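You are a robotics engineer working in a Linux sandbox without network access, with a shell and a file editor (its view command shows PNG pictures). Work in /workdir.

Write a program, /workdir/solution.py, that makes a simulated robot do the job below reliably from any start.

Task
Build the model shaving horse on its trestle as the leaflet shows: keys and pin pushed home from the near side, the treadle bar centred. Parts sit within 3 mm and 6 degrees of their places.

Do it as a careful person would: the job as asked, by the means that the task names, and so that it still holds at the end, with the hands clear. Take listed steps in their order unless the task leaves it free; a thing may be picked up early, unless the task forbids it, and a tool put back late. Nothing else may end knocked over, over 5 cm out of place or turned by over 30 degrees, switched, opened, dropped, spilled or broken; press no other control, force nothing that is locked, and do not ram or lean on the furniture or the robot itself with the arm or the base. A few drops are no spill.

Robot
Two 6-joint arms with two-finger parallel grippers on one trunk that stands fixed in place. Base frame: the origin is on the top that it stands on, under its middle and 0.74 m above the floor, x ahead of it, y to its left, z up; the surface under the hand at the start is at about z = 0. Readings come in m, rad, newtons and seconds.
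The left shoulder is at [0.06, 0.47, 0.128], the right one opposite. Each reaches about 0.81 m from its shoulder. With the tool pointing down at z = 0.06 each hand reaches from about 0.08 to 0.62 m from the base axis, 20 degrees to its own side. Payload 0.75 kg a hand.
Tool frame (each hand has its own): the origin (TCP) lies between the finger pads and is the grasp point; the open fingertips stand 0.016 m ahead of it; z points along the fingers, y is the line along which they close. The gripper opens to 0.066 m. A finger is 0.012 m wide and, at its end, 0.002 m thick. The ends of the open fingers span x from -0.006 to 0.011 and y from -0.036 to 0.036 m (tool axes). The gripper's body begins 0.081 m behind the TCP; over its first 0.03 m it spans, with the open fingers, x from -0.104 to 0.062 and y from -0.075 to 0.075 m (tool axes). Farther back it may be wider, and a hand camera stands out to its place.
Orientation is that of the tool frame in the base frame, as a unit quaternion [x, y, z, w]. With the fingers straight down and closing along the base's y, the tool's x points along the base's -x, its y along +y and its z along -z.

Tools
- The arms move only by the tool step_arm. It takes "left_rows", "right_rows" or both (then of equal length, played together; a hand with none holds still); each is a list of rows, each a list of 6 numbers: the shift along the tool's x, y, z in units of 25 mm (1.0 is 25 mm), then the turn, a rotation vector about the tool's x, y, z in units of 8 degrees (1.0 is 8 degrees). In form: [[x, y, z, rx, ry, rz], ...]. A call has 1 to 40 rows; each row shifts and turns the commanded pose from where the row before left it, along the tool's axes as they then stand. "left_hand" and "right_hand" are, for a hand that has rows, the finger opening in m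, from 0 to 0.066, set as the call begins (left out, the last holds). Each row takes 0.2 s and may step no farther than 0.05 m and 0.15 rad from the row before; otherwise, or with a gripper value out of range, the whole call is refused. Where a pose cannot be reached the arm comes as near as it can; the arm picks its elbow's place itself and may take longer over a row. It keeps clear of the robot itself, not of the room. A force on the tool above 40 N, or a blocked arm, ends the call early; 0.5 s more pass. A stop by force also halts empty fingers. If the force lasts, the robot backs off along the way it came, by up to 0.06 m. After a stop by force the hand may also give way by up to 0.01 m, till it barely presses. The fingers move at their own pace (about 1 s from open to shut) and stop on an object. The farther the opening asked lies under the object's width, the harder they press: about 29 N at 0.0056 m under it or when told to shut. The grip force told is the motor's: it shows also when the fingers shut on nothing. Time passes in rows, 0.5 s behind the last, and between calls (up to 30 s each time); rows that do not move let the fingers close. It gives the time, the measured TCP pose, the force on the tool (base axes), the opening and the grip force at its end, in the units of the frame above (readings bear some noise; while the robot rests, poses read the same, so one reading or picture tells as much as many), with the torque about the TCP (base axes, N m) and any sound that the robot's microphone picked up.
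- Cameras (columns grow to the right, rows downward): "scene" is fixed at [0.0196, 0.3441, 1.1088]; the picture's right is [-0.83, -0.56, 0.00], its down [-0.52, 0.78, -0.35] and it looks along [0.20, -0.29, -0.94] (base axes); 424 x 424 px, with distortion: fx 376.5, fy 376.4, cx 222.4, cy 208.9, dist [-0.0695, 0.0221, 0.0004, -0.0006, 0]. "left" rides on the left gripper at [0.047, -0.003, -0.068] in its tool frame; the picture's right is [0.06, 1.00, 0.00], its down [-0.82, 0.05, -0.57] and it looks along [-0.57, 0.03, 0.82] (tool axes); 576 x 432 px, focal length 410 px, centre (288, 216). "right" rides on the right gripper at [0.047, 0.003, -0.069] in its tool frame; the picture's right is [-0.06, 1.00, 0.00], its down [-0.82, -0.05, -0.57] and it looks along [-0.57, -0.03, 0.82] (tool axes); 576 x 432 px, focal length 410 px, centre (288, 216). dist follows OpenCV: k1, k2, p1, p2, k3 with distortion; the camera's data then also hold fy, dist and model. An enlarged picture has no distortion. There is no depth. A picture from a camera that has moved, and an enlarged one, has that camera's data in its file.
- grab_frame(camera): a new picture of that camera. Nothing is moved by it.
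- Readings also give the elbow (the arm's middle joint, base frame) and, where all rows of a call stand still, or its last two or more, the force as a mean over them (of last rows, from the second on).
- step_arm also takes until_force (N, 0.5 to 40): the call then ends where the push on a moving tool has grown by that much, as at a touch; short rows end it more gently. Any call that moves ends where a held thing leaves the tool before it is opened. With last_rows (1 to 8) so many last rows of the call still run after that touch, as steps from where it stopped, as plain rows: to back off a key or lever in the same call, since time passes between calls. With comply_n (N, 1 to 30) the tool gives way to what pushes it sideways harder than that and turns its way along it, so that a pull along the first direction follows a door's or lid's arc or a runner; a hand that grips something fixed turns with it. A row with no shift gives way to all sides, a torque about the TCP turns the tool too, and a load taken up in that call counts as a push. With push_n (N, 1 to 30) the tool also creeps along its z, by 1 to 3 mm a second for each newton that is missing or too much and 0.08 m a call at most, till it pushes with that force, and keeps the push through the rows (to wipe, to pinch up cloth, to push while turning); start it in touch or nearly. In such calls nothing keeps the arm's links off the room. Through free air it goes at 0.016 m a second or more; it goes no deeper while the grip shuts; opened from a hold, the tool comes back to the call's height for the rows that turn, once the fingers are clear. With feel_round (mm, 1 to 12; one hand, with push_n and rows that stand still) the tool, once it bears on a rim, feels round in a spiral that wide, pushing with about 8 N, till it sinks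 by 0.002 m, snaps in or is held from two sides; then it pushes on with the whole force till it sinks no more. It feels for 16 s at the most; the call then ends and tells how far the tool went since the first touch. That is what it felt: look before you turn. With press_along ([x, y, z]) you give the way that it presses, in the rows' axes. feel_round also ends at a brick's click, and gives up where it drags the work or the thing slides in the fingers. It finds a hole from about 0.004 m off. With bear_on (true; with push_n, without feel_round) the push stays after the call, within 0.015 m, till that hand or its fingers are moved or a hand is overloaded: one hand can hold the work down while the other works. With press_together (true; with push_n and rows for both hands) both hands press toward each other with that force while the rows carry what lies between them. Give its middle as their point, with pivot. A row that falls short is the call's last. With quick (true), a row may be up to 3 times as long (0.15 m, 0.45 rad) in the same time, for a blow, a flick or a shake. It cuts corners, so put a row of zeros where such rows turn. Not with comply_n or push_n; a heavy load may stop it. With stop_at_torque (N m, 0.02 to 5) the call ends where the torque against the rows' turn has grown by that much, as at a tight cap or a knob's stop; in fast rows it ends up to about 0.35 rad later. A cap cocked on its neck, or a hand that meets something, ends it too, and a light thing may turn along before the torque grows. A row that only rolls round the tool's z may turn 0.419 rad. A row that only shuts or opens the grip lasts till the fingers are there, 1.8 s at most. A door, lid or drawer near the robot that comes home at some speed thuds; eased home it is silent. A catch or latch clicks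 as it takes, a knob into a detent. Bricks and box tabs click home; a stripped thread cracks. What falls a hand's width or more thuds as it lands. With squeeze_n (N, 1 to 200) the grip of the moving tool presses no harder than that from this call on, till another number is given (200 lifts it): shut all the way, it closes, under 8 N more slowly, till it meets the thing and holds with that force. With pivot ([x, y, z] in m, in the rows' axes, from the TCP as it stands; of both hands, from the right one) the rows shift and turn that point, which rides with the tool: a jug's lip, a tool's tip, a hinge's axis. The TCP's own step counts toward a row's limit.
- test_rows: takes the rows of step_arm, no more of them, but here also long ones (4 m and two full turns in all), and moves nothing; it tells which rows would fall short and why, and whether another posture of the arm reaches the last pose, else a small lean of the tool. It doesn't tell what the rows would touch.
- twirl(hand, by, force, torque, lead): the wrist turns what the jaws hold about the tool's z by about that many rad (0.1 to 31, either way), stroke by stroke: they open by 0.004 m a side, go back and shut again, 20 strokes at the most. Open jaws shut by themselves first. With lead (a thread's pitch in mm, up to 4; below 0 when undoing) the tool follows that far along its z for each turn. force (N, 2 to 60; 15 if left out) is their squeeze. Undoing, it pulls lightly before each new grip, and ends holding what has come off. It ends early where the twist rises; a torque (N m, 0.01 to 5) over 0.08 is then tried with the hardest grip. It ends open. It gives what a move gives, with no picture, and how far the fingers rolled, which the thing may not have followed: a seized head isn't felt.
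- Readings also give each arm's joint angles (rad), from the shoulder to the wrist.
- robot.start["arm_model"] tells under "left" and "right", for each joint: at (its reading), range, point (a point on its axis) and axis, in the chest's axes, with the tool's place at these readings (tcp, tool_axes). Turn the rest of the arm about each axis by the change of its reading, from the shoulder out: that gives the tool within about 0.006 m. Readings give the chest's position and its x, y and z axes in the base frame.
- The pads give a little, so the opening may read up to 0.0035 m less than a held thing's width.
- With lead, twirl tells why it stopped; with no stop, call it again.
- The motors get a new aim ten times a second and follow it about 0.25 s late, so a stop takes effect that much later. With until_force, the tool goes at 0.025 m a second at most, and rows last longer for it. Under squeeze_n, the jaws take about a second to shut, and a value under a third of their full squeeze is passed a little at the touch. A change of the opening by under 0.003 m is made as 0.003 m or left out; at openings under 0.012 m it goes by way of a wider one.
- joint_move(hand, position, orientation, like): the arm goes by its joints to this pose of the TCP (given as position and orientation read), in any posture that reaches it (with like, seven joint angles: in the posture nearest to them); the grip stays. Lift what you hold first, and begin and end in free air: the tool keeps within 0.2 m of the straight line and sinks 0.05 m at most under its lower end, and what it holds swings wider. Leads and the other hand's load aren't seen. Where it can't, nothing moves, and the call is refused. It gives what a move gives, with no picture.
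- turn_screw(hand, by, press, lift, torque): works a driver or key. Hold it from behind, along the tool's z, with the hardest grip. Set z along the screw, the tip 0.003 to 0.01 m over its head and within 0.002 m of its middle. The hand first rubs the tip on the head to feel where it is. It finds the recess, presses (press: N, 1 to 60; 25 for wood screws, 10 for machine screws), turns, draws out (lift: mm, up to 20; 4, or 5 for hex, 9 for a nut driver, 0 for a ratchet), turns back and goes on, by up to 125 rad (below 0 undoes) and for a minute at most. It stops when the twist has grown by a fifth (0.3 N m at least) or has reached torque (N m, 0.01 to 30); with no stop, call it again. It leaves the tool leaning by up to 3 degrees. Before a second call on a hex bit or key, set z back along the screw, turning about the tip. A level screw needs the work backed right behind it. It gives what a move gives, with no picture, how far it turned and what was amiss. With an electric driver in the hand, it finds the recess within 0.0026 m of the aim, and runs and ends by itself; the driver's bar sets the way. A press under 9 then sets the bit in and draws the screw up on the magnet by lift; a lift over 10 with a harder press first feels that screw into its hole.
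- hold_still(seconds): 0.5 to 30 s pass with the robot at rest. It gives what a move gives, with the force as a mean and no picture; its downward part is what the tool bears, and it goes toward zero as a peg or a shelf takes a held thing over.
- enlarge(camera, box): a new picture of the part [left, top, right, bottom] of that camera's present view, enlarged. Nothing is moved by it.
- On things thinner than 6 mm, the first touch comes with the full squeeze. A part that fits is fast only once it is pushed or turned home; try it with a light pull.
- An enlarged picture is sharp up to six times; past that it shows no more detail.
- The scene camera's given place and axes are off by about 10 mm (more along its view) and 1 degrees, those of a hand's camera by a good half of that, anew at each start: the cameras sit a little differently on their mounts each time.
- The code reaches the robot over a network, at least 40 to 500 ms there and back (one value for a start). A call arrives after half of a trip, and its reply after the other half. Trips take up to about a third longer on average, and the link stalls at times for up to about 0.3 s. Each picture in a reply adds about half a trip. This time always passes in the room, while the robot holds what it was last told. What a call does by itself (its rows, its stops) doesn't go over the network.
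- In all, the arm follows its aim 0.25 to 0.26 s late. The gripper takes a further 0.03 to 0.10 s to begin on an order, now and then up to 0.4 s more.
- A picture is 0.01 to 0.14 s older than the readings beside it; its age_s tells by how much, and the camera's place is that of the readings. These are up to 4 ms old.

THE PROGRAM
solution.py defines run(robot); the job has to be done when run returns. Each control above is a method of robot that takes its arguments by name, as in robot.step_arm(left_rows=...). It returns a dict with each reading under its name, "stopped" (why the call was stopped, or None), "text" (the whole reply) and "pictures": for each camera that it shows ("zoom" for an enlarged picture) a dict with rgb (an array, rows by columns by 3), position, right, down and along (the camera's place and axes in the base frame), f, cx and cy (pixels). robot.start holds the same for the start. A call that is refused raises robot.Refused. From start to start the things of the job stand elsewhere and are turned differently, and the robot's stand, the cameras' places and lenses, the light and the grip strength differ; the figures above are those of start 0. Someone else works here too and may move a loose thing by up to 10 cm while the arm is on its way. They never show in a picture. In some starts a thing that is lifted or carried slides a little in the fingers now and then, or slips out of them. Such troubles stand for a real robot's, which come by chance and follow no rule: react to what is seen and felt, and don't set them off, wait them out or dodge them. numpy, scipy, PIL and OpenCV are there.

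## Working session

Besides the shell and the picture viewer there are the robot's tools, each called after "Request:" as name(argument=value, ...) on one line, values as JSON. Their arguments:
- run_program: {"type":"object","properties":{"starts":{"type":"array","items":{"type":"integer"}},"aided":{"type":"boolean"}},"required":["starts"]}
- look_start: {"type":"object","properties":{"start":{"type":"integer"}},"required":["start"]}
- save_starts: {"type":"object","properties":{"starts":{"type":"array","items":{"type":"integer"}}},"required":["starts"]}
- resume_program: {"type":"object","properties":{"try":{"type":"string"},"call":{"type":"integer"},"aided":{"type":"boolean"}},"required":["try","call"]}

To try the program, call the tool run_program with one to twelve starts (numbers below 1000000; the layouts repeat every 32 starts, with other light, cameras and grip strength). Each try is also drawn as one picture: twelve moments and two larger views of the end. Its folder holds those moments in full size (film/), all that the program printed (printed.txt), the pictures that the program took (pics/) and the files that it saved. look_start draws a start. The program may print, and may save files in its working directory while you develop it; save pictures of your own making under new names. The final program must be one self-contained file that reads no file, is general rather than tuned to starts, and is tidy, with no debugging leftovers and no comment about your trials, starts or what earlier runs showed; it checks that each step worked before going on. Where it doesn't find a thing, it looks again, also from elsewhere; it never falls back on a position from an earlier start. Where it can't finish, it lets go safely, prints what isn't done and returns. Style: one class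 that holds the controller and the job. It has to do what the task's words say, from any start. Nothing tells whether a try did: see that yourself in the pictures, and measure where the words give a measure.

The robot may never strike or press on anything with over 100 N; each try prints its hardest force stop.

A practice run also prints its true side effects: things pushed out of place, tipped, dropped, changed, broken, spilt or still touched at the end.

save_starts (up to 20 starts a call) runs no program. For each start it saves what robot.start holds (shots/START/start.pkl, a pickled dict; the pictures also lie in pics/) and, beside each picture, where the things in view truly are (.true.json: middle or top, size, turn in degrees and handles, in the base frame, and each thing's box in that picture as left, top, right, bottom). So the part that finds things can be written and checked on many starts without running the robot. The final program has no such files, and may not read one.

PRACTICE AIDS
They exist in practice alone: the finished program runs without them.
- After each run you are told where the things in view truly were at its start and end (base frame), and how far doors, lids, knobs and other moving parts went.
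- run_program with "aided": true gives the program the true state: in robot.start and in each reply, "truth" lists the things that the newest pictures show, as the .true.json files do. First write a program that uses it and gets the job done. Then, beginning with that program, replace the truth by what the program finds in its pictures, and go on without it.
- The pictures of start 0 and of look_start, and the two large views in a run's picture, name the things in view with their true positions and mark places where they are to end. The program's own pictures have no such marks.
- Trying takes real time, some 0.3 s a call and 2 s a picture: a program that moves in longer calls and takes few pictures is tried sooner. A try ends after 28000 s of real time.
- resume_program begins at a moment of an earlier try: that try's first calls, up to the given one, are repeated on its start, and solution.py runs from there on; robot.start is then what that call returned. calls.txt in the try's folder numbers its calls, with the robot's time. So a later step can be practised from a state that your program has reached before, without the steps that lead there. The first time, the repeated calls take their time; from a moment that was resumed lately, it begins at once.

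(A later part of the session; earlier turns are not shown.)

```bash
cd /workdir && cat src/d_*.py src/f_*.py
```

```text
# ---------------------------------------------------------------- the arms

HANDS = ('left', 'right')
JOINT_SLOTS = [0, 1, 3, 4, 5, 6]
JOINT_LIMITS = np.array([[-1.08, -1.0, 0.4, -2.6, 0.25, -2.95], [1.315, 1.16, 2.8, 2.6, 2.16, 2.95]])
UPPER_ARM, FOREARM, HAND_LENGTH = np.array([0.05955, 0.0, 0.3]), 0.3, 0.19974
WRIST_TO_TOOL = np.array([[0.0, 0, 1], [0, 1, 0], [-1, 0, 0]])
WIDE_OPEN, FINGER_TIP = 0.066, 0.016
NEAR_RIGHT_CORNER = (-0.04, -0.61)
SURVEY_PLACES = ((0.3, 0.4), (0.53, 0.42), (0.53, 0.14), (0.33, 0.0), (0.14, 0.17))
# Dip, distance, swing, roll and sideways aim of the views of the trestle that each arm is calibrated with.
TRESTLE_VIEWS = ((80, 0.33, 0, 0, 0.08), (50, 0.38, 30, 40, 0.08), (50, 0.38, -30, -40, 0),
                 (90, 0.3, 0, 70, -0.03), (70, 0.3, 0, -70, 0.05), (35, 0.45, 0, 0, 0))
GLANCES = np.array([*turned(X, [0, 16]), *turned(Y, [-21, 21])])
WINDOW, HOVER = 0.055, 0.0025
STANDOFF, HEADROOM, LIFT, RETREAT = 0.014, 0.008 * Z, 0.04 * Z, at(z=-40)

# Balls (x, y, z and radius) that cover the upper arm, the forearm and the hand without its fingers.
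UPPER_BALLS = MM * np.array([[0, 0, 120, 32], [0, 0, 180, 32], [0, 0, 240, 35], [5, 0, 295, 42], [60, 0, 300, 48]])
FORE_BALLS = MM * np.array([[x, 0, 0, 32] for x in (70, 110, 150)] + [[x, 0, 0, 45] for x in (200, 250, 300)])
HAND_BALLS = MM * np.array([[0, y, -85, 24] for y in range(-60, 61, 20)] + [
    [-8, 0, -115, 36], [50, 0, -82, 15], [32, 0, -85, 8], [-88, -8, -120, 31], [-88, 8, -120, 31],
    [-52, 0, -126, 18], [-5, 0, -155, 40]])


def read_tool(reply, hand):
    return pose(reply[f'{hand}_position'], Rotation.from_quat(reply[f'{hand}_orientation']).as_matrix())


def link_frames(chain, joints):
    """Poses of the turret, upper arm, forearm, rolled forearm, wrist and tool."""
    angles = np.moveaxis(joints + chain.offsets, -1, 0)
    links = [pose(rotation=spin(Z, chain.side * angles[0])), pose(rotation=spin(Y, angles[1])),
             pose(UPPER_ARM, spin(Y, angles[2] - np.pi / 2)), pose(rotation=spin(X, chain.side * angles[3])),
             pose(X * FOREARM, spin(Y, angles[4])),
             pose(X * HAND_LENGTH, spin(X, chain.side * angles[5]) @ WRIST_TO_TOOL) @ chain.flange]
    return list(itertools.accumulate(links, np.matmul, initial=chain.base))[1:]


def tool_at(chain, joints):
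    return link_frames(chain, joints)[-1]


def tool_rates(chain, joints):
    """The tool's twist for a unit turn of each joint, as columns."""
    return twist_between(tool_at(chain, joints), tool_at(chain, joints + 1e-5 * np.eye(6))).T / 1e-5


def joints_for(chain, tool):
    """The joint angles, elbow up and wrist bent down, for tool poses; NaN where they are too far."""
    tool = inverse(chain.base) @ tool @ inverse(chain.flange)
    wrist = tool[..., :3, 3] - tool[..., :3, 2] * HAND_LENGTH
    span, upper = np.linalg.norm(wrist, axis=-1), np.linalg.norm(UPPER_ARM)
    span = np.where((span > 0.05) & (span < upper + FOREARM), span, np.nan)
    crank = np.arctan2(UPPER_ARM[0], UPPER_ARM[2])
    heading = np.arctan2(wrist[..., 1], wrist[..., 0])
    lean = (np.arctan2(np.hypot(wrist[..., 0], wrist[..., 1]), wrist[..., 2]) - crank
            - np.arccos((span ** 2 + upper ** 2 - FOREARM ** 2) / (2 * span * upper)))
    bend = np.arccos((span ** 2 - upper ** 2 - FOREARM ** 2) / (2 * upper * FOREARM)) + crank
    rest = spin(Y, np.pi / 2 - lean - bend) @ spin(Z, -heading) @ tool[..., :3, :3] @ WRIST_TO_TOOL.T
    roll, twist = np.arctan2(rest[..., 1, 0], -rest[..., 2, 0]), np.arctan2(rest[..., 0, 1], rest[..., 0, 2])
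    nod = np.arccos(np.clip(rest[..., 0, 0], -1, 1))
    angles = [chain.side * heading, lean, bend, chain.side * roll, nod, chain.side * twist]
    return np.stack(angles, -1) - chain.offsets


def joint_room(joints):
    """How far postures are from the nearest joint limit; below zero where they cannot be taken."""
    return np.nan_to_num(np.minimum(joints - JOINT_LIMITS[0], JOINT_LIMITS[1] - joints).min(-1), nan=-1.0)


def wrist_radius(joints):
    """How far the wrist stands out from the turret's axis."""
    lean, bend = joints[..., 1], joints[..., 2]
    return UPPER_ARM[0] * np.cos(lean) + UPPER_ARM[2] * np.sin(lean) + FOREARM * np.sin(lean + bend)


def hand_axes(heading, pitch=0.0, roll=0.0):
    """Tool axes with the camera looking toward a heading and the fingers leaning that way by pitch."""
    return spin(Z, heading) @ spin(X, roll) @ spin(Y, -pitch) @ np.diag([-1.0, 1, -1])


def finger_balls(gap):
    """Balls that cover both fingers at an opening."""
    rows = ((15, 4, 1, 0), (9, 5, 1.8, 0.3), (2, 5.8, 2.8, 0.7), (-7, 7, 4.2, 1), (-18, 8.5, 6, 1.5),
            (-32, 10, 8.5, 2), (-50, 16, 12, 1), (-66, 10, 13, 1))
    return MM * np.array([[across * half, side * (gap / MM / 2 + radius + toe), z, radius]
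                          for z, half, radius, toe in rows for across in (-1, 0, 1) for side in (-1, 1)])


def arm_balls(chain, joints, tool_balls):
    """Centres and radii of the balls on an arm: the upper arm's first, the tool's last."""
    frames = link_frames(chain, joints)
    sets = [(frames[1], UPPER_BALLS), (frames[2], FORE_BALLS), (frames[5], tool_balls)]
    return (np.concatenate([place(frame, balls[:, :3]) for frame, balls in sets], -2),
            np.concatenate([balls[:, 3] for _, balls in sets]))


def box(low, high, frame=np.eye(4), skin=0.0):
    """An obstacle between two corners of a frame, grown on all sides by a skin."""
    low, high = np.asarray(low, float), np.asarray(high, float)
    return Record(back=inverse(frame @ pose((low + high) / 2)), half=(high - low) / 2, skin=skin)


def box_distances(boxes, points, horizon=0.1):
    """Each point's distance from the nearest box, up to a horizon; below zero inside."""
    flat = points.reshape(-1, 3)
    nearest = np.full(len(flat), horizon)
    for obstacle in boxes if len(flat) else ():
        beyond = np.abs(place(obstacle.back, flat)) - obstacle.half
        farthest = np.maximum(np.maximum(beyond[:, 0], beyond[:, 1]), beyond[:, 2])
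        close = np.flatnonzero(farthest - obstacle.skin < nearest)
        outside = np.linalg.norm(np.maximum(beyond[close], 0), axis=1)
        nearest[close] = np.minimum(nearest[close], np.where(outside > 0, outside, farthest[close]) - obstacle.skin)
    return nearest.reshape(points.shape[:-1])


def ball_distances(points, centres, radii):
    """Each point's distance from the nearest ball."""
    return (cdist(points.reshape(-1, 3), centres) - radii).min(1).reshape(points.shape[:-1])


def free_room(chain, postures, tool_balls, boxes, beside=None, padding=0.0):
    """For each posture, the least distance from an arm to boxes, to itself and to balls beside it.

    All but the fingers count as thicker by the padding.
    """
    centres, radii = arm_balls(chain, postures, tool_balls)
    distances = box_distances(boxes, centres)
    if beside:
        distances = np.minimum(distances, ball_distances(centres, *beside) - 0.015)
    distances[..., :len(UPPER_BALLS) + len(FORE_BALLS) + len(HAND_BALLS)] -= padding
    own = np.linalg.norm(centres[..., -len(tool_balls):, None, :] - centres[..., None, :3, :], axis=-1).min(-1) - 0.05
    return np.minimum((distances - radii).min(-1), (own - tool_balls[:, 3]).min(-1))


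def line_of(start, end, step):
    """Evenly spaced postures after start, up to end."""
    count = int(np.abs(end - start).max() / step) + 1
    return start + (end - start) * (np.arange(1, count + 1) / count)[:, None]


def find_path(start, goal, is_free, random, rounds=400):
    """Corner postures of a free way between two postures, found by growing a tree from each; or None."""
    def free_part(a, b):
        line = line_of(a, b, 0.04)
        return line[:np.argmin(np.r_[is_free(line), False])]

    def joined(a, b):
        return is_free(line_of(a, b, 0.04)).all()

    if joined(start, goal):
        return [goal]
    trees = [[[start]], [[goal]]]
    weights = np.array([1, 1, 1, 0.4, 0.5, 0.3])
    for attempt in range(rounds):
        spread = 0.25 + attempt / rounds
        aim = start + (goal - start) * random.uniform(-0.1, 1.1, 6) + random.normal([0, -0.25, -0.1, 0, 0, 0], spread)
        aim = np.clip(aim, *JOINT_LIMITS)
        branches = {}
        for k in (attempt % 2, 1 - attempt % 2):
            branch = min(trees[k], key=lambda way: np.abs((way[-1] - aim) * weights).sum())
            grown = free_part(branch[-1], aim)
            if len(grown) < 2:
                break
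            branches[k] = branch + [grown[-1]]
            trees[k] += [branch + [grown[len(grown) // 2]], branches[k]]
            aim = grown[-1]
        if len(branches) == 2 and np.allclose(branches[0][-1], branches[1][-1]):
            corners, path = branches[0] + branches[1][-2::-1], [start]
            while len(corners) > 1:
                far = next((k for k in range(len(corners) - 1, 1, -1) if joined(corners[0], corners[k])), 1)
                corners = corners[far:]
                path.append(corners[0])
            return path[1:]
    return None


def grip_set(tools, widths, costs):
    """Ways to hold a part: the tool's poses in its frame, the fingers' gaps on it, and how poor each hold is."""
    return Record(tools=np.array(tools), widths=np.array(widths), costs=np.array(costs))


def some_grips(grips, which):
    return grip_set(grips.tools[which], grips.widths[which], grips.costs[which])


@functools.cache
def grips_on(name, askew=False):
    """The grips that lie flat on a part's faces, or else some that are askew and will only do to carry it."""
    kind = next(each for each in KIT if each.name == name)
    boxes, random, grips = [box(*ends) for ends in kind.model.bounds], np.random.default_rng(2), []
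    for (point, axis, width, cost), side in itertools.product(kind.grips, (1, -1)):
        angles, backs = np.reshape(np.meshgrid(np.arange(0, 360, 7.5) * DEG, np.array([0, 7, 10.5, 13]) * MM), (2, -1))
        angles, backs = (np.tile(values, 60 if askew else 1) for values in (angles, backs))
        skews, slides = askew * random.normal(0, [[[15 * DEG]], [[0.2 * kind.model.radius]]], (2, len(angles), 3)) * (1 - axis)
        along = spin(axis, angles) @ np.roll(axis, 1)
        across = np.broadcast_to(side * axis, along.shape)
        axes = Rotation.from_rotvec(skews).as_matrix() @ np.stack([np.cross(across, along), across, along], -1)
        tools = pose(np.multiply(point, MM) + slides - axes[..., 2] * backs[:, None], axes)
        slant = np.linalg.norm(skews, axis=1)
        widths = np.round((width + 10 * np.sin(slant)) / np.cos(slant)) * MM
        toes = place(tools, [[0, 0, FINGER_TIP - 3 * MM]]) + axes[:, None, :, 1] * (0.49 * width * MM / np.cos(slant))[:, None, None] * [[-1], [1]]
        keep = (box_distances(boxes, toes) < 0).all(1) & (widths < WIDE_OPEN - 4 * MM) & (slant < 35 * DEG)
        for each in np.unique(widths[keep]):
            balls, chosen = np.r_[HAND_BALLS + [0, 0, 0, 8 * MM], finger_balls(each + 2 * MM)], keep & (widths == each)
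            keep[chosen] = np.all(box_distances(boxes, place(tools[chosen], balls[:, :3])) > balls[:, 3], 1)
        costs = cost + 0.7 * (backs / 0.013) ** 3 + 4 * slant + 20 * np.linalg.norm(slides, axis=1)
        grips.append((tools[keep], widths[keep], costs[keep]))
    return grip_set(*map(np.concatenate, zip(*grips)))


def opening_for(width):
    return min(width + 12 * MM, WIDE_OPEN)


# ---------------------------------------------------------------- the controller and the job

class HorseBuilder:
    """Drives both arms, keeps track of where everything is, and builds the model."""

    def __init__(self, robot):
        self.robot = robot
        self.random = np.random.default_rng(0)
        self.arms = [self.new_arm(name, side) for name, side in zip(HANDS, (-1, 1))]
        self.things = [Record(kind=each, frame=None, state='loose', failures=0) for each in KIT]
        self.trestle = self.things[0]
        self.built = [self.trestle]
        self.walls = np.array([0.62, 0.555])
        self.unexplored = [box((0.2, -2, 0), (2, 2, 0.2)), box((-1, -0.33, 0), (2, 0.33, 0.2)),
                           box((0.49, -2, 0), (2, 0.2, 0.27))]
        self.take_readings(robot.start, True)

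    # ------------------------------------------------------------ moving

    def new_arm(self, name, side):
        drawn = Record(side=side, base=pose((0.06, -side * 0.47, 0.128)), offsets=np.zeros(6), flange=np.eye(4))
        arm = Record(name=name, side=side, drawn=drawn, chain=changed(drawn, flange=at(x=3.3)), fix=np.eye(4),
                     load=None, way=np.ones(6), bias=np.zeros(6), opening=WIDE_OPEN, sightings=[])
        arm.mount = inverse(read_tool(self.robot.start, name) @ arm.chain.flange) @ make_view(
            self.robot.start['pictures'][name]).frame
        return arm

    def take_readings(self, reply, reset):
        for arm in self.arms:
            tool, joints = read_tool(reply, arm.name), np.array(reply[f'{arm.name}_joint angles'])[JOINT_SLOTS]
            rates, miss = tool_rates(arm.drawn, joints)[:3], tool[:3, 3] - tool_at(arm.drawn, joints)[:3, 3]
            arm.joints = joints + rates.T @ np.linalg.solve(rates @ rates.T + 0.04 * np.eye(3), miss)
            arm.gap = reply[f'{arm.name}_finger_gap']
            if reset:
                arm.command, arm.aim = tool, arm.joints

    @staticmethod
    def tool(arm):
        """Where an arm's tool truly is, as far as is known."""
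        return arm.fix @ tool_at(arm.chain, arm.joints)

    @staticmethod
    def posture(arm, tool):
        return joints_for(arm.chain, inverse(arm.fix) @ tool)

    def other(self, arm):
        return self.arms[arm is self.arms[0]]

    @staticmethod
    def lag(arm, joints):
        """By how much friction and weight leave each joint off its command, the way that it last moved."""
        reach = np.linalg.norm(place(inverse(arm.drawn.base) @ tool_at(arm.drawn, joints), -0.08 * Z)[:2])
        return np.where(arm.way < 0, [0.003, 0.012 + 0.06 * reach, 0.015, 0.003, 0.003, 0.003],
                        [-0.003, 0.002, -0.004, -0.003, -0.003, -0.003])

    def follow(self, arm, postures, opening=None, rest=2, **options):
        """Lead an arm through postures, one to a row, allowing for its joints' friction; gives why it stopped."""
        rows = []
        for joints in postures:
            change = joints - arm.aim
            arm.way = np.where(np.abs(change) > 1e-4, np.sign(change), arm.way)
            arm.aim = joints
            twist = twist_between(arm.command, tool_at(arm.drawn, joints - self.lag(arm, joints)))
            count = int(max(np.linalg.norm(twist[:3]) / 0.049, np.linalg.norm(twist[3:]) / 0.147)) + 1
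            for _ in range(count):
                back = arm.command[:3, :3].T
                rows.append(np.r_[back @ twist[:3] / 0.025, back @ twist[3:] / (8 * DEG)] / count)
                arm.command = nudged(arm.command, twist / count)
        rows += [np.zeros(6)] * rest
        if opening is not None:
            arm.opening = options[f'{arm.name}_hand'] = float(np.clip(opening, 0, WIDE_OPEN))
        for batch in np.array_split(rows, (len(rows) + 39) // 40):
            reply = self.robot.step_arm(**{f'{arm.name}_rows': batch.tolist()}, **options)
            self.take_readings(reply, bool(reply['stopped']))
            if reply['stopped']:
                return reply['stopped']
            if 'out of reach' in reply['text']:
                self.renew_command(arm)
                return 'out of reach'
        return None

    def glide(self, arm, tool, pace=0.008):
        """Move a tool straight to a pose, by what it lacks of it; tells whether nothing stopped it."""
        start = self.tool(arm)
        twist = twist_between(start, tool)
        count = int(max(np.linalg.norm(twist[:3]) / pace, np.linalg.norm(twist[3:]) / 0.04)) + 1
        changes = self.posture(arm, np.array([nudged(start, twist * (k + 1) / count) for k in range(count)])) - arm.joints
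        if not np.abs(changes).max() < 1.5:
            return False
        changes[:, (np.abs(changes).max(0) < 0.0015) & (changes[-1] * arm.way < 0)] = 0
        return not self.follow(arm, arm.joints + np.clip(arm.aim - arm.joints, arm.bias - 0.004, arm.bias + 0.004) + changes)

    def approach(self, arm, tool, way, learn=True):
        """Back off a little and come to a pose along a way, so that the joints' friction acts the same each time."""
        goal = self.posture(arm, tool)
        run = goal - self.posture(arm, shifted(tool, -5 * MM * way))
        if not np.abs(np.r_[run, goal - arm.joints]).max() < 0.5:
            return False
        run = np.sign(np.where(np.abs(run) > 0.001, run, arm.way)) * np.maximum(np.abs(run), 0.006)
        lead = line_of(arm.joints, goal - run, 0.03)
        stopped = self.follow(arm, arm.bias + np.r_[lead, goal - run * np.linspace(1, 0, 5)[:, None]])
        if learn and not stopped:
            arm.bias = np.clip(arm.bias + 0.55 * (goal - arm.joints), -0.025, 0.025)
        return not stopped

    def settle(self, arm, tool, way, within=1.5 * MM):
        """Come to a pose along a way, and again if the joints' friction leaves too much over."""
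        going = self.glide(arm, tool)
        for _ in range(4):
            if going and gap_between(self.tool(arm), tool)[0] > within:
                going = self.approach(arm, tool, way)
        return going

    def relax(self, arm):
        """Stop pressing on whatever holds an arm up."""
        arm.aim = arm.joints
        self.follow(arm, [arm.joints])

    def set_fingers(self, arm, opening):
        self.follow(arm, [], opening, 7)

    def renew_command(self, arm):
        """Command an arm to where it is, so that its command is known again."""
        arm.aim, arm.command = arm.joints, tool_at(arm.drawn, arm.joints - self.lag(arm, arm.joints))
        try:
            self.take_readings(self.robot.joint_move(
                hand=arm.name, position=arm.command[:3, 3].tolist(),
                orientation=Rotation.from_matrix(arm.command[:3, :3]).as_quat().tolist()), False)
        except self.robot.Refused:
            pass

    def standing(self, without=()):
        """The things whose places are known and that are not in a hand."""
        return [thing for thing in self.things
                if thing.frame is not None and thing.state != 'held' and not any(thing is t for t in without)]

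    def obstacles(self, without=()):
        """Boxes for the room, the robot's fixed parts and the things that stand about."""
        front, left = self.walls
        boxes = [box((-2, -2, -1), (2, 2, -1.5 * MM)), box((front, -2, 0), (2, 2, 2)), box((-2, left, 0), (2, 2, 2)),
                 box((-0.02, -0.02, 0), (0.02, 0.02, 1)), box((-0.05, -0.05, 0), (0.05, 0.05, 0.07)),
                 box((0.35, -2, 0), (2, -0.62, 0.3)), box((-1, -2, 0), (2, -0.6, 0.06)), *self.unexplored]
        for base in (arm.drawn.base for arm in self.arms):
            boxes += [box(-0.108 * Z, -0.108 * Z, base, 0.119), box(-0.1 * Z, -0.013 * Z, base, 0.065),
                      box((-0.2, -0.06, -0.128), (0, 0.06, -0.045), base)]
        return boxes + [box(*ends, thing.frame) for thing in self.standing(without) for ends in thing.kind.model.bounds]

    @staticmethod
    def tool_balls(arm):
        """Balls that cover a hand and what it holds, in the tool's frame."""
        balls = [HAND_BALLS, finger_balls(arm.gap)]
        if arm.load:
            balls.append(np.c_[place(arm.grip, arm.load.kind.balls[:, :3]), arm.load.kind.balls[:, 3]])
        return np.concatenate(balls)

    def balls(self, arm, joints=None):
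        return arm_balls(arm.chain, arm.joints if joints is None else joints, self.tool_balls(arm))

    def travel(self, arm, goal, opening=None):
        """Take an arm to a posture through free air; tells whether it got there."""
        boxes, balls, beside = self.obstacles(), self.tool_balls(arm), self.balls(self.other(arm))
        if opening is not None:
            balls = np.r_[balls, finger_balls(opening)]
        ends = np.array([arm.joints, goal])
        if not np.isfinite(ends).all():
            return False
        rooms = free_room(arm.chain, ends, balls, boxes, beside)

        def is_free(postures):
            nearness = np.abs(postures[:, None] - ends).max(-1)
            wanted = np.minimum(0.025, (rooms - 0.003 + 0.06 * nearness).min(1))
            return (free_room(arm.chain, postures, balls, boxes, beside) > wanted) & (wrist_radius(postures) > 0.1)

        path = find_path(arm.joints, goal, is_free, self.random)
        if path is None:
            return False
        arm.aim, arm.fix, arm.bias = arm.joints, np.eye(4), np.zeros(6)
        return not self.follow(arm, np.concatenate([line_of(a, b, 0.08) for a, b in zip([arm.joints] + path, path)]), opening)

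    def park(self, arm):
        return self.travel(arm, joints_for(arm.chain, pose((0.33, -arm.side * 0.38, 0.33), hand_axes(arm.side * 20 * DEG, 25 * DEG))))

    # ------------------------------------------------------------ looking

    def look(self, arm, point=None, radius=None):
        """A view from an arm's camera, enlarged to a ball round a point if one is given."""
        camera = self.tool(arm) @ arm.mount
        if point is None:
            picture = self.robot.grab_frame(camera=arm.name)['pictures'][arm.name]
        else:
            whole = Record(frame=camera, **lens_of(self.robot.start['pictures'][arm.name]))
            pixel, depth = project(whole, point)
            half = np.clip(radius / depth * whole.focal / whole.size[1], 1 / 12, 0.5) * whole.size
            pixel = np.clip(pixel, half, whole.size - half)
            picture = self.robot.enlarge(camera=arm.name, box=[int(v) for v in (*(pixel - half), *(pixel + half))])
            picture = picture['pictures']['zoom']
        return self.placed(changed(make_view(picture), arm=arm, arms=[changed(each) for each in self.arms]))

    def placed(self, view):
        """A view with its camera and both hands where the arms' models put them when it was taken."""
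        then = [changed(each, chain=arm.chain) for each, arm in zip(view.arms, self.arms)]
        own, other = then if view.arm is self.arms[0] else then[::-1]
        return changed(view, frame=self.tool(own) @ view.arm.mount, joints=own.joints,
                       blockers=[(fingers(each.gap), self.tool(each)) for each in then],
                       balls=arm_balls(other.chain, other.joints, HAND_BALLS))

    def viewpoints(self, arm, point, grid, beside, glances=np.eye(4)):
        """Which of the rows of heading, dip, distance and roll let an arm's camera face a point, but for some glances.

        Gives their numbers, the camera's poses and the postures.
        """
        axes = spin(Z, grid[:, 0]) @ spin(Y, grid[:, 1]) @ spin(X, grid[:, 3])
        cameras = pose(point - axes[:, :, 0] * grid[:, 2:3], axes @ np.c_[Y, Z, X] @ spin(X, -5 * DEG))[:, None] @ glances
        postures = joints_for(arm.chain, cameras @ inverse(arm.mount))
        keep = (joint_room(postures) > 0.03) & (wrist_radius(postures) > 0.11)
        keep[keep] = free_room(arm.chain, postures[keep], self.tool_balls(arm), self.obstacles(), beside) > 0.025
        return np.nonzero(keep)[0], cameras[keep], postures[keep]

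    def watch(self, arm, point, dip, distance, swings=(0.0,), roll=0.0, subject=None):
        """Point an arm's camera at a point, as nearly in one of the wished ways as there is room for.

        Swings are headings, counted from the arm's own toward the point. Only the subject may stand in the way.
        """
        offsets = np.array(list(itertools.product(np.arange(-60, 61, 20) * DEG, np.arange(-30, 31, 10) * DEG,
                                                  distance * np.array([0, -0.15, 0.15, 0.35]), np.arange(-150, 181, 30) * DEG)))
        grid = np.concatenate([offsets + [self.heading(arm, point) + swing, dip, distance, roll] for swing in swings])
        numbers, cameras, postures = self.viewpoints(arm, point, grid, self.balls(self.other(arm)))
        costs = np.abs(offsets[numbers % len(offsets)]) @ [0.4, 1, 1 / distance, 0.12]
        for model, frame in self.solids([subject]) if subject else ():
            costs += thickness(model, frame, point, cameras[:, :3, 3]) > 0
        return any(self.travel(arm, postures[k]) for k in np.argsort(costs)[:3])

    @staticmethod
    def heading(arm, point):
        return np.arctan2(*(point - arm.drawn.base[:3, 3])[1::-1])
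```

```bash
cd /workdir && cat src/g_*.py src/h_*.py
```

```text
    # ------------------------------------------------------------ getting to know the arms and the room

    def find_mount(self, arm, views):
        """Measure where a camera sits from the open fingers, which are all that stays put in its pictures."""
        view = changed(views[0], tone=np.mean([each.tone for each in views], 0), frame=arm.mount, blockers=[], balls=None)
        model, loose = fingers(WIDE_OPEN), lens_freedom(view, 5 * MM, 0.6 * DEG)
        tool = best_fit([view], [body(model, np.eye(4), loose)], reach=16, tries=150).frames[0]
        arm.mount = inverse(tool) @ arm.mount

    def sight_trestle(self, view, frame, tries):
        """Measure where a view's camera is with regard to the trestle, which is near a pose; tells how well."""
        loose = lens_freedom(view, 10 * MM, 2.5 * DEG)
        result = best_fit([view], [body(TRESTLE.model, frame, loose)], reach=12, tries=tries)
        seen = inverse(result.frames[0]) @ view.frame
        noise = np.diag([0.7 * MM] * 3 + [0.2 * DEG] * 3) ** 2
        return Record(view=view, camera=seen, hits=result.hits.sum(), share=result.shares[0],
                      weights=np.linalg.cholesky(np.linalg.inv(result.covariances[0] + noise)).T)

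    def calibrate(self, sightings):
        """Fit both arms' small errors, and the trestle's place, to where the cameras were seen to be."""
        spreads = np.repeat([3 * MM, 1.5 * DEG, 1.5 * DEG, 1.5 * DEG, 3 * MM, 2 * DEG], 3)
        start = self.trestle.frame

        def misses(values):
            self.trestle.frame = nudged(start, np.array([*values[:2] * 0.05, 0, 0, 0, values[2] * 0.2]))
            parts = [values]
            for arm, errors in zip(self.arms, values[3:].reshape(2, -1) * spreads):
                arm.chain = changed(arm.drawn, base=nudged(arm.drawn.base, errors[:6]), offsets=errors[6:12],
                                    flange=nudged(at(x=3.3), errors[12:]))
                own = [each for each in sightings if each.view.arm is arm]
                if own:
                    cameras = tool_at(arm.chain, np.array([each.view.joints for each in own])) @ arm.mount
                    twists = twist_between(cameras, self.trestle.frame @ np.array([each.camera for each in own]))
                    parts += [each.weights @ twist for each, twist in zip(own, twists)]
            return np.concatenate(parts)

        return misses(least_squares(misses, np.zeros(39), loss='soft_l1', f_scale=2, max_nfev=30).x)[39:]

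    def find_walls(self, views):
        """Take the walls to stand where the table is last seen."""
        for view in views:
            ground = ground_points(view)
            on_table = ~grown(stuff_shares(view, view.arm.table)['table'] < 0.8, 4)
            ground = ground[grown(on_table, 4) & (np.linalg.norm(ground - view.frame[:3, 3], axis=2) < 0.65)]
            if len(ground) > 1000:
                self.walls = np.maximum(self.walls, np.percentile(ground[:, :2], 99.9, axis=0))

    def solids(self, without=()):
        """The models and poses of the things that stand about or are held."""
        loads = [(arm.load, self.tool(arm) @ arm.grip) for arm in self.arms if arm.load]
        return ([(thing.kind.model, thing.frame) for thing in self.standing(without)]
                + [(thing.kind.model, frame) for thing, frame in loads if not any(thing is each for each in without)])

    def resting_poses(self, kind, point):
        """The ways in which a thing can rest at a point, on the table or on a holder that stands there."""
        height = 0.0
        for holder in self.standing():
            if kind.name in holder.kind.holds and np.all(np.abs(place(inverse(holder.frame), point)[:2])
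                                                    < holder.kind.model.corners.max(0)[:2] + 10 * MM):
                height = holder.kind.floor
        return [shifted(rest, np.r_[point[:2], height]) for rest in kind.rests]

    def clearest(self, thing, views, frame, count):
        """The numbers of the views that show most of a thing at a pose."""
        others = self.solids([thing])
        sizes = [len(visible_edges(view, thing.kind.model, frame, others).local) for view in views]
        return [k for k in np.argsort(sizes)[::-1][:count] if sizes[k] >= 0.4 * max(sizes)]

    def identify(self, thing, views, frame):
        """Fit a thing, and the poses of it that look alike, to some views."""
        model, others = thing.kind.model, self.solids([thing])
        views = [changed(view, freedoms=[lens_freedom(view, 1 * MM, 0.15 * DEG)]) for view in views]
        best = None
        for tilt, tries in ((2 * DEG, 3), (15 * DEG, 10)):
            for alike in thing.kind.alike:
                start = frame @ alike
                loose = resting_freedom(model, start, 3 * MM, 4 * DEG, 1 * MM + 0.5 * tilt * model.radius, tilt)
                result = best_fit(views, [body(model, start, loose)], others, 6, tries)
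                if best is None or result.merit > best.merit * (1 + tilt):
                    best = result
            if best.shares[0] > 0.62 or model.radius > 0.07:
                break
        return best

    def signs(self, views, without=(), walls=None):
        limits = np.array([NEAR_RIGHT_CORNER, self.walls - 2 * MM if walls is None else walls])
        return [evidence(view, self.solids(without), limits) for view in views]

    def find_leaflet(self, views):
        frame = cover_colour(views, self.signs(views, walls=(9, 9)), LEAFLET.model, self.random)
        frame = frame if frame[0, 1] > 0 else frame @ HALF_TURN
        loose = resting_freedom(LEAFLET.model, frame, 6 * MM, 1.5 * DEG)
        self.things[1].frame = best_fit(views, [body(LEAFLET.model, frame, loose)], self.solids(), tries=6).frames[0]

    def learn_arms(self, views, close_views):
        """Calibrate both arms against the trestle, which is known only roughly; tells whether that worked."""
        ways = [self.trestle.frame @ way for way in TRESTLE.alike]
        trials = [[self.sight_trestle(view, frame, 14) for view in close_views] for frame in ways]
        best = np.argmax([sum(each.hits * each.share ** 2 for each in trial) for trial in trials])
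        self.trestle.frame, sightings = ways[best], trials[best]
        for tries in (10, 3, 0):
            sightings = [each for each in sightings if each.share > 0.7 and each.hits > 150]
            while sightings:
                misses = np.linalg.norm(self.calibrate(sightings).reshape(-1, 6), axis=1)
                if misses.max() < 5:
                    break
                del sightings[misses.argmax()]
            if tries:
                sightings = [self.sight_trestle(self.placed(view), self.trestle.frame, tries) for view in views + close_views]
        return all(sum(each.view.arm is arm for each in sightings) >= 4 for arm in self.arms)

    def find(self, thing, views):
        """Search views for a thing whose place is not known; tells whether it was found."""
        kind, guesses = thing.kind, []
        signs = self.signs(views, [thing])
        if kind is LEVER:
            guesses += [(1.0, holder.frame @ at(x, 0, 8)) for holder in self.standing() if holder.kind is BLOCK for x in (-60, 60)]
        for view, sign in zip(views, signs):
            for point in patches_of(view, sign, kind) if view.frame[2, 2] < -0.85 else ():
                guesses += [best_outline(view, sign, kind.model, frame, kind.model.radius)
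                            for frame in self.resting_poses(kind, point)]
        best, tried = 0.2, []
        for score, frame in sorted(guesses, key=lambda guess: -guess[0]):
            if score < 0.1 or len(tried) == 5 or any(gap_between(frame, other)[0] < 5 * MM for other in tried):
                continue
            tried.append(frame)
            chosen = self.clearest(thing, views, frame, 3)
            result = self.identify(thing, [views[k] for k in chosen], frame)
            merit = result.shares[0] * agreement([(views[k], signs[k]) for k in chosen], kind.model, result.frames[0])
            if merit > best:
                best, thing.frame = merit, result.frames[0]
        return best > 0.2

    def survey(self, arm, places):
        """Views straight down on some places of the table."""
        return [self.look(arm) for x, y in places if self.watch(arm, np.array([x, y, 0]), 80 * DEG, 0.42)]

    def tour(self, scatter=0.0):
        """Views of the whole table."""
        views = []
        for arm in self.arms:
            places = np.multiply(SURVEY_PLACES, [1, -arm.side]) + self.random.normal(0, scatter, (len(SURVEY_PLACES), 2))
            views += self.survey(arm, places)
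            self.park(arm)
        return views

    def explore(self):
        """Get to know the cameras, the arms, the room and the kit; tells whether the trestle was found."""
        for action, arm in itertools.product((self.renew_command, self.park), self.arms):
            action(arm)
        for attempt in range(3):
            views = self.tour(0.03 * attempt)
            for arm in self.arms:
                own = [view for view in views if view.arm is arm]
                self.find_mount(arm, own)
                arm.table = table_colour(own)
            views = [self.placed(view) for view in views]
            self.trestle.frame = cover_colour(views, self.signs(views, [self.trestle]), TRESTLE.model, self.random)
            close_views = []
            for arm in self.arms:
                for dip, distance, swing, roll, aside in TRESTLE_VIEWS:
                    point = place(self.trestle.frame, TRESTLE.model.middle) - arm.side * aside * Y
                    if self.watch(arm, point, dip * DEG, distance, [swing * DEG], roll * DEG):
                        close_views.append(self.look(arm))
                self.park(arm)
            if self.learn_arms(views, close_views):
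                views = [self.placed(view) for view in views + close_views]
                self.find_walls(views)
                self.find_leaflet(views)
                for thing in self.things[2:]:
                    self.find(thing, views)
                self.unexplored = []
                return True
        return False

    def nearest_arm(self, point):
        return self.arms[int(point[1] < 0)]

    def search(self, thing):
        """Look for a thing round where it was, and then all over the table; tells whether it was found."""
        last, thing.frame, thing.state = thing.frame, None, 'loose'
        if last is not None:
            arm = self.nearest_arm(last[:3, 3])
            self.park(self.other(arm))
            if self.find(thing, self.survey(arm, last[:2, 3] + [[0, 0.04], [0, -0.04]])):
                return True
            self.park(arm)
        return any(self.find(thing, self.tour(scatter)) for scatter in (0.03, 0.06))

    def inspect(self, thing):
        """Measure a loose part from close by and see which way round it is; tells whether it is still there."""
        kind = thing.kind
        middle = place(thing.frame, kind.model.middle)
        arm = self.nearest_arm(middle)
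        self.park(self.other(arm))
        if not self.watch(arm, middle, 65 * DEG, 0.2 + kind.model.radius, subject=thing):
            return True
        view = self.look(arm, middle, 1.3 * kind.model.radius + 20 * MM)
        results = [self.locate(thing, view, thing.frame @ alike) for alike in kind.alike]
        best = max(results, key=lambda result: result.merit)
        if not best.there:
            return False
        thing.frame = best.frames[0]
        if kind.mark:
            point, axis = place(thing.frame, np.multiply(kind.mark[0], MM)), thing.frame[:3, :3] @ kind.mark[1]
            swing = np.arctan2(axis[1], axis[0]) - self.heading(arm, point)
            if self.watch(arm, point, (30 if abs(axis[2]) < 0.7 else 70) * DEG, 0.19, [swing, swing + np.pi], subject=thing):
                view = self.look(arm, point, 30 * MM)
                thing.frame = max((thing.frame @ alike for alike in kind.alike), key=lambda frame: best_fit(
                    [view], [body(kind.model, frame, freedom(point, 3 * MM, 1.5 * DEG))], self.solids([thing]), 24, 6).merit)
        return True

    # ------------------------------------------------------------ choosing grips

    @staticmethod
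    def ease(arm, tools):
        """The postures for stacks of tool poses, and for each stack a cost that is endless if it is out of reach."""
        postures = joints_for(arm.chain, tools)
        room = np.minimum(joint_room(postures), 5 * (np.nan_to_num(wrist_radius(postures)) - 0.11)).min(0)
        smooth = np.abs(postures - postures[0]).max((0, -1)) < 0.9
        costs = 0.04 / (np.abs(room) + 0.03) + 1.2 * (1 + tools[0, ..., 2, 2])
        return postures, np.where((room > 0.012) & smooth, costs, np.inf)

    def grip_costs(self, arm, thing, grips, frames, lead):
        """For each pose of a part and each grip, the cost of taking or leaving it there and carrying it by a lead."""
        tools, boxes = frames[:, None] @ grips.tools, self.obstacles([thing])
        table, chosen = np.full(tools.shape[:2], np.inf), tools[..., 2, 2] < 0.3
        chosen[chosen] = np.all(box_distances(boxes, place(tools[chosen], HAND_BALLS[[0, 6, 8, 10], :3])) > 0.018, -1)
        tools, widths = tools[chosen], np.broadcast_to(grips.widths, chosen.shape)[chosen]
        postures, costs = self.ease(arm, np.stack([tools, tools @ RETREAT, shifted(tools, lead), shifted(tools, lead / 2)]))
        for width, stage in itertools.product(np.unique(widths), range(len(postures))):
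            balls = np.r_[HAND_BALLS, finger_balls(opening_for(width) if stage < 2 else width)]
            which = np.isfinite(costs) & (widths == width)
            room = free_room(arm.chain, postures[stage][which], balls, boxes, padding=6 * MM)
            costs[which] += np.where(room > 0.5 * MM, 1 * MM / (np.abs(room) + 0.5 * MM), np.inf)
        table[chosen] = costs
        return table

    def way_out(self, step, side):
        return -side * self.built[step.on].frame[:3, :3] @ step.way

    def homes(self, step):
        """The poses in which a step's part is in its place."""
        return self.built[step.on].frame @ step.seat @ step.kind.same

    def stroke(self, arm, thing, step, side, start, end):
        """A move of a part from one depth, or from outside, to another; with each grip's cost and home pose."""
        grips, out = grips_on(thing.kind.name), self.way_out(step, side)
        frames = shifted(self.homes(step), out * end)
        lead = out * (step.gates[0] + STANDOFF - end) + HEADROOM if start is None else out * (start - end)
        costs = self.grip_costs(arm, thing, grips, frames, lead) + grips.costs
        if start is not None and np.isfinite(costs).any():
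            costs += self.grip_costs(arm, thing, grips, shifted(frames, lead), np.zeros(3)) / 2
        return Record(arm=arm, step=step, side=side, end=end, costs=costs.min(0), homes=costs.argmin(0))

    def first_strokes(self, thing, step):
        """The strokes that bring a part from outside either home, or to a pause from which it can be got home."""
        strokes = []
        for side in (1, -1) if step.kind is BAR else (1,):
            strokes += [self.stroke(arm, thing, step, side, None, 0.0) for arm in self.arms]
            if len(step.ends) > 1:
                rest = min(self.stroke(arm, thing, step, side, step.ends[1], 0.0).costs.min() for arm in self.arms)
                pauses = [self.stroke(arm, thing, step, side, None, step.ends[-1]) for arm in self.arms if np.isfinite(rest)]
                strokes += [changed(each, costs=each.costs + rest + 1) for each in pauses]
        return strokes

    def plan_onward(self, thing, step):
        """The plan to take a part that is partway in as far as one grip can."""
        strokes = []
        for end in step.ends[(step.ends < thing.depth - 4 * MM) | (step.ends == 0)]:
            strokes += [self.stroke(arm, thing, step, thing.side, thing.depth, end) for arm in self.arms]
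            if min(each.costs.min() for each in strokes) < 5:
                break
        stroke = min(strokes, key=lambda each: each.costs.min() + 100 * each.end)
        best = self.cheapest(stroke.costs, thing)
        thing.frame = shifted(self.homes(step)[stroke.homes[best]], self.way_out(step, thing.side) * thing.depth)
        return Record(cost=stroke.costs[best], arm=stroke.arm, grip=some_grips(grips_on(thing.kind.name), [best]),
                      stroke=changed(stroke, home=stroke.homes[best]))

    def cheapest(self, costs, thing):
        """The number of a low cost, chosen the more at random the more often the part has given trouble."""
        return np.argmin(costs + thing.failures * self.random.uniform(0, 0.5, len(costs)))

    def free_spots(self, thing):
        """Some poses in which a part could be laid down on the table with room all round."""
        balls, count = thing.kind.balls, 12000
        x, y, yaw = self.random.uniform((0.06, -0.5, -np.pi), (0.58, 0.5, np.pi), (count, 3)).T
        rests = np.array(thing.kind.rests)[self.random.integers(len(thing.kind.rests), size=count)]
        frames = pose(np.c_[x, y, np.zeros(count)], spin(Z, yaw)) @ rests
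        room = box_distances(self.obstacles([thing])[1:], place(frames, balls[:, :3])) - balls[:, 3]
        return frames[room.min(1) > 12 * MM]

    def best_spot(self, thing, spots, legs):
        """The spot that is cheapest for all the legs, each an arm and its grips: the cost, the pose and the first grip."""
        legs = [(arm, some_grips(grips, np.argsort(grips.costs)[:min(60, np.isfinite(grips.costs).sum())])) for arm, grips in legs]
        rough = np.zeros(len(spots))
        for arm, grips in legs:
            tools = spots[:, None] @ grips.tools
            costs = np.full(tools.shape[:2], np.inf)
            level = (tools[..., 2, 2] < -0.3) & (place(tools, finger_balls(0.02)[:6, :3])[..., 2].min(-1) > -3 * MM)
            costs[level] = self.ease(arm, tools[level][None])[1]
            rough = rough + (costs + grips.costs).min(1, initial=np.inf)
            spots, rough = spots[np.isfinite(rough)], rough[np.isfinite(rough)]
        if not len(spots):
            return np.inf, None, None
        spots = spots[np.argsort(rough + self.random.uniform(0, 0.8, len(rough)))[:150]]
        tables = [self.grip_costs(arm, thing, grips, spots, LIFT) + grips.costs for arm, grips in legs]
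        totals = sum(table.min(1) for table in tables)
        best = totals.argmin()
        return totals[best], spots[best], some_grips(legs[0][1], [tables[0][best].argmin()])

    def finishing_legs(self, thing, strokes):
        """Each arm with its grips, costed by the cheapest of its strokes."""
        grips = grips_on(thing.kind.name)
        return [(arm, changed(grips, costs=np.min([each.costs for each in strokes if each.arm is arm], 0))) for arm in self.arms]

    def plan(self, thing, strokes):
        """The arm and grip to take a loose part with, and its stroke if it need not be laid down and taken anew."""
        grips = grips_on(thing.kind.name)
        taking = {arm.name: self.grip_costs(arm, thing, grips, thing.frame[None], LIFT)[0] for arm in self.arms}
        stroke = min(strokes, key=lambda each: (taking[each.arm.name] + each.costs).min())
        costs = taking[stroke.arm.name] + stroke.costs
        best = self.cheapest(costs, thing)
        plans = [Record(cost=costs[best], arm=stroke.arm, grip=some_grips(grips, [best]), stroke=changed(stroke, home=stroke.homes[best]))]
        if plans[0].cost > 8:
            spots = self.free_spots(thing)
            for arm, leg in itertools.product(self.arms, self.finishing_legs(thing, strokes)):
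                cost, _, grip = self.best_spot(thing, spots, [(arm, changed(grips, costs=taking[arm.name] + grips.costs)), leg])
                plans.append(Record(cost=cost + 2, arm=arm, grip=grip, stroke=None))
        for askew, arm in itertools.product((False, True), self.arms):
            if min(each.cost for each in plans) > 12:
                grips = grips_on(thing.kind.name, askew)
                costs = self.grip_costs(arm, thing, grips, thing.frame[None], LIFT)[0] + grips.costs
                best = self.cheapest(costs, thing)
                plans.append(Record(cost=costs[best] + 9, arm=arm, grip=some_grips(grips, [best]), stroke=None))
        return min(plans, key=lambda each: each.cost)
```

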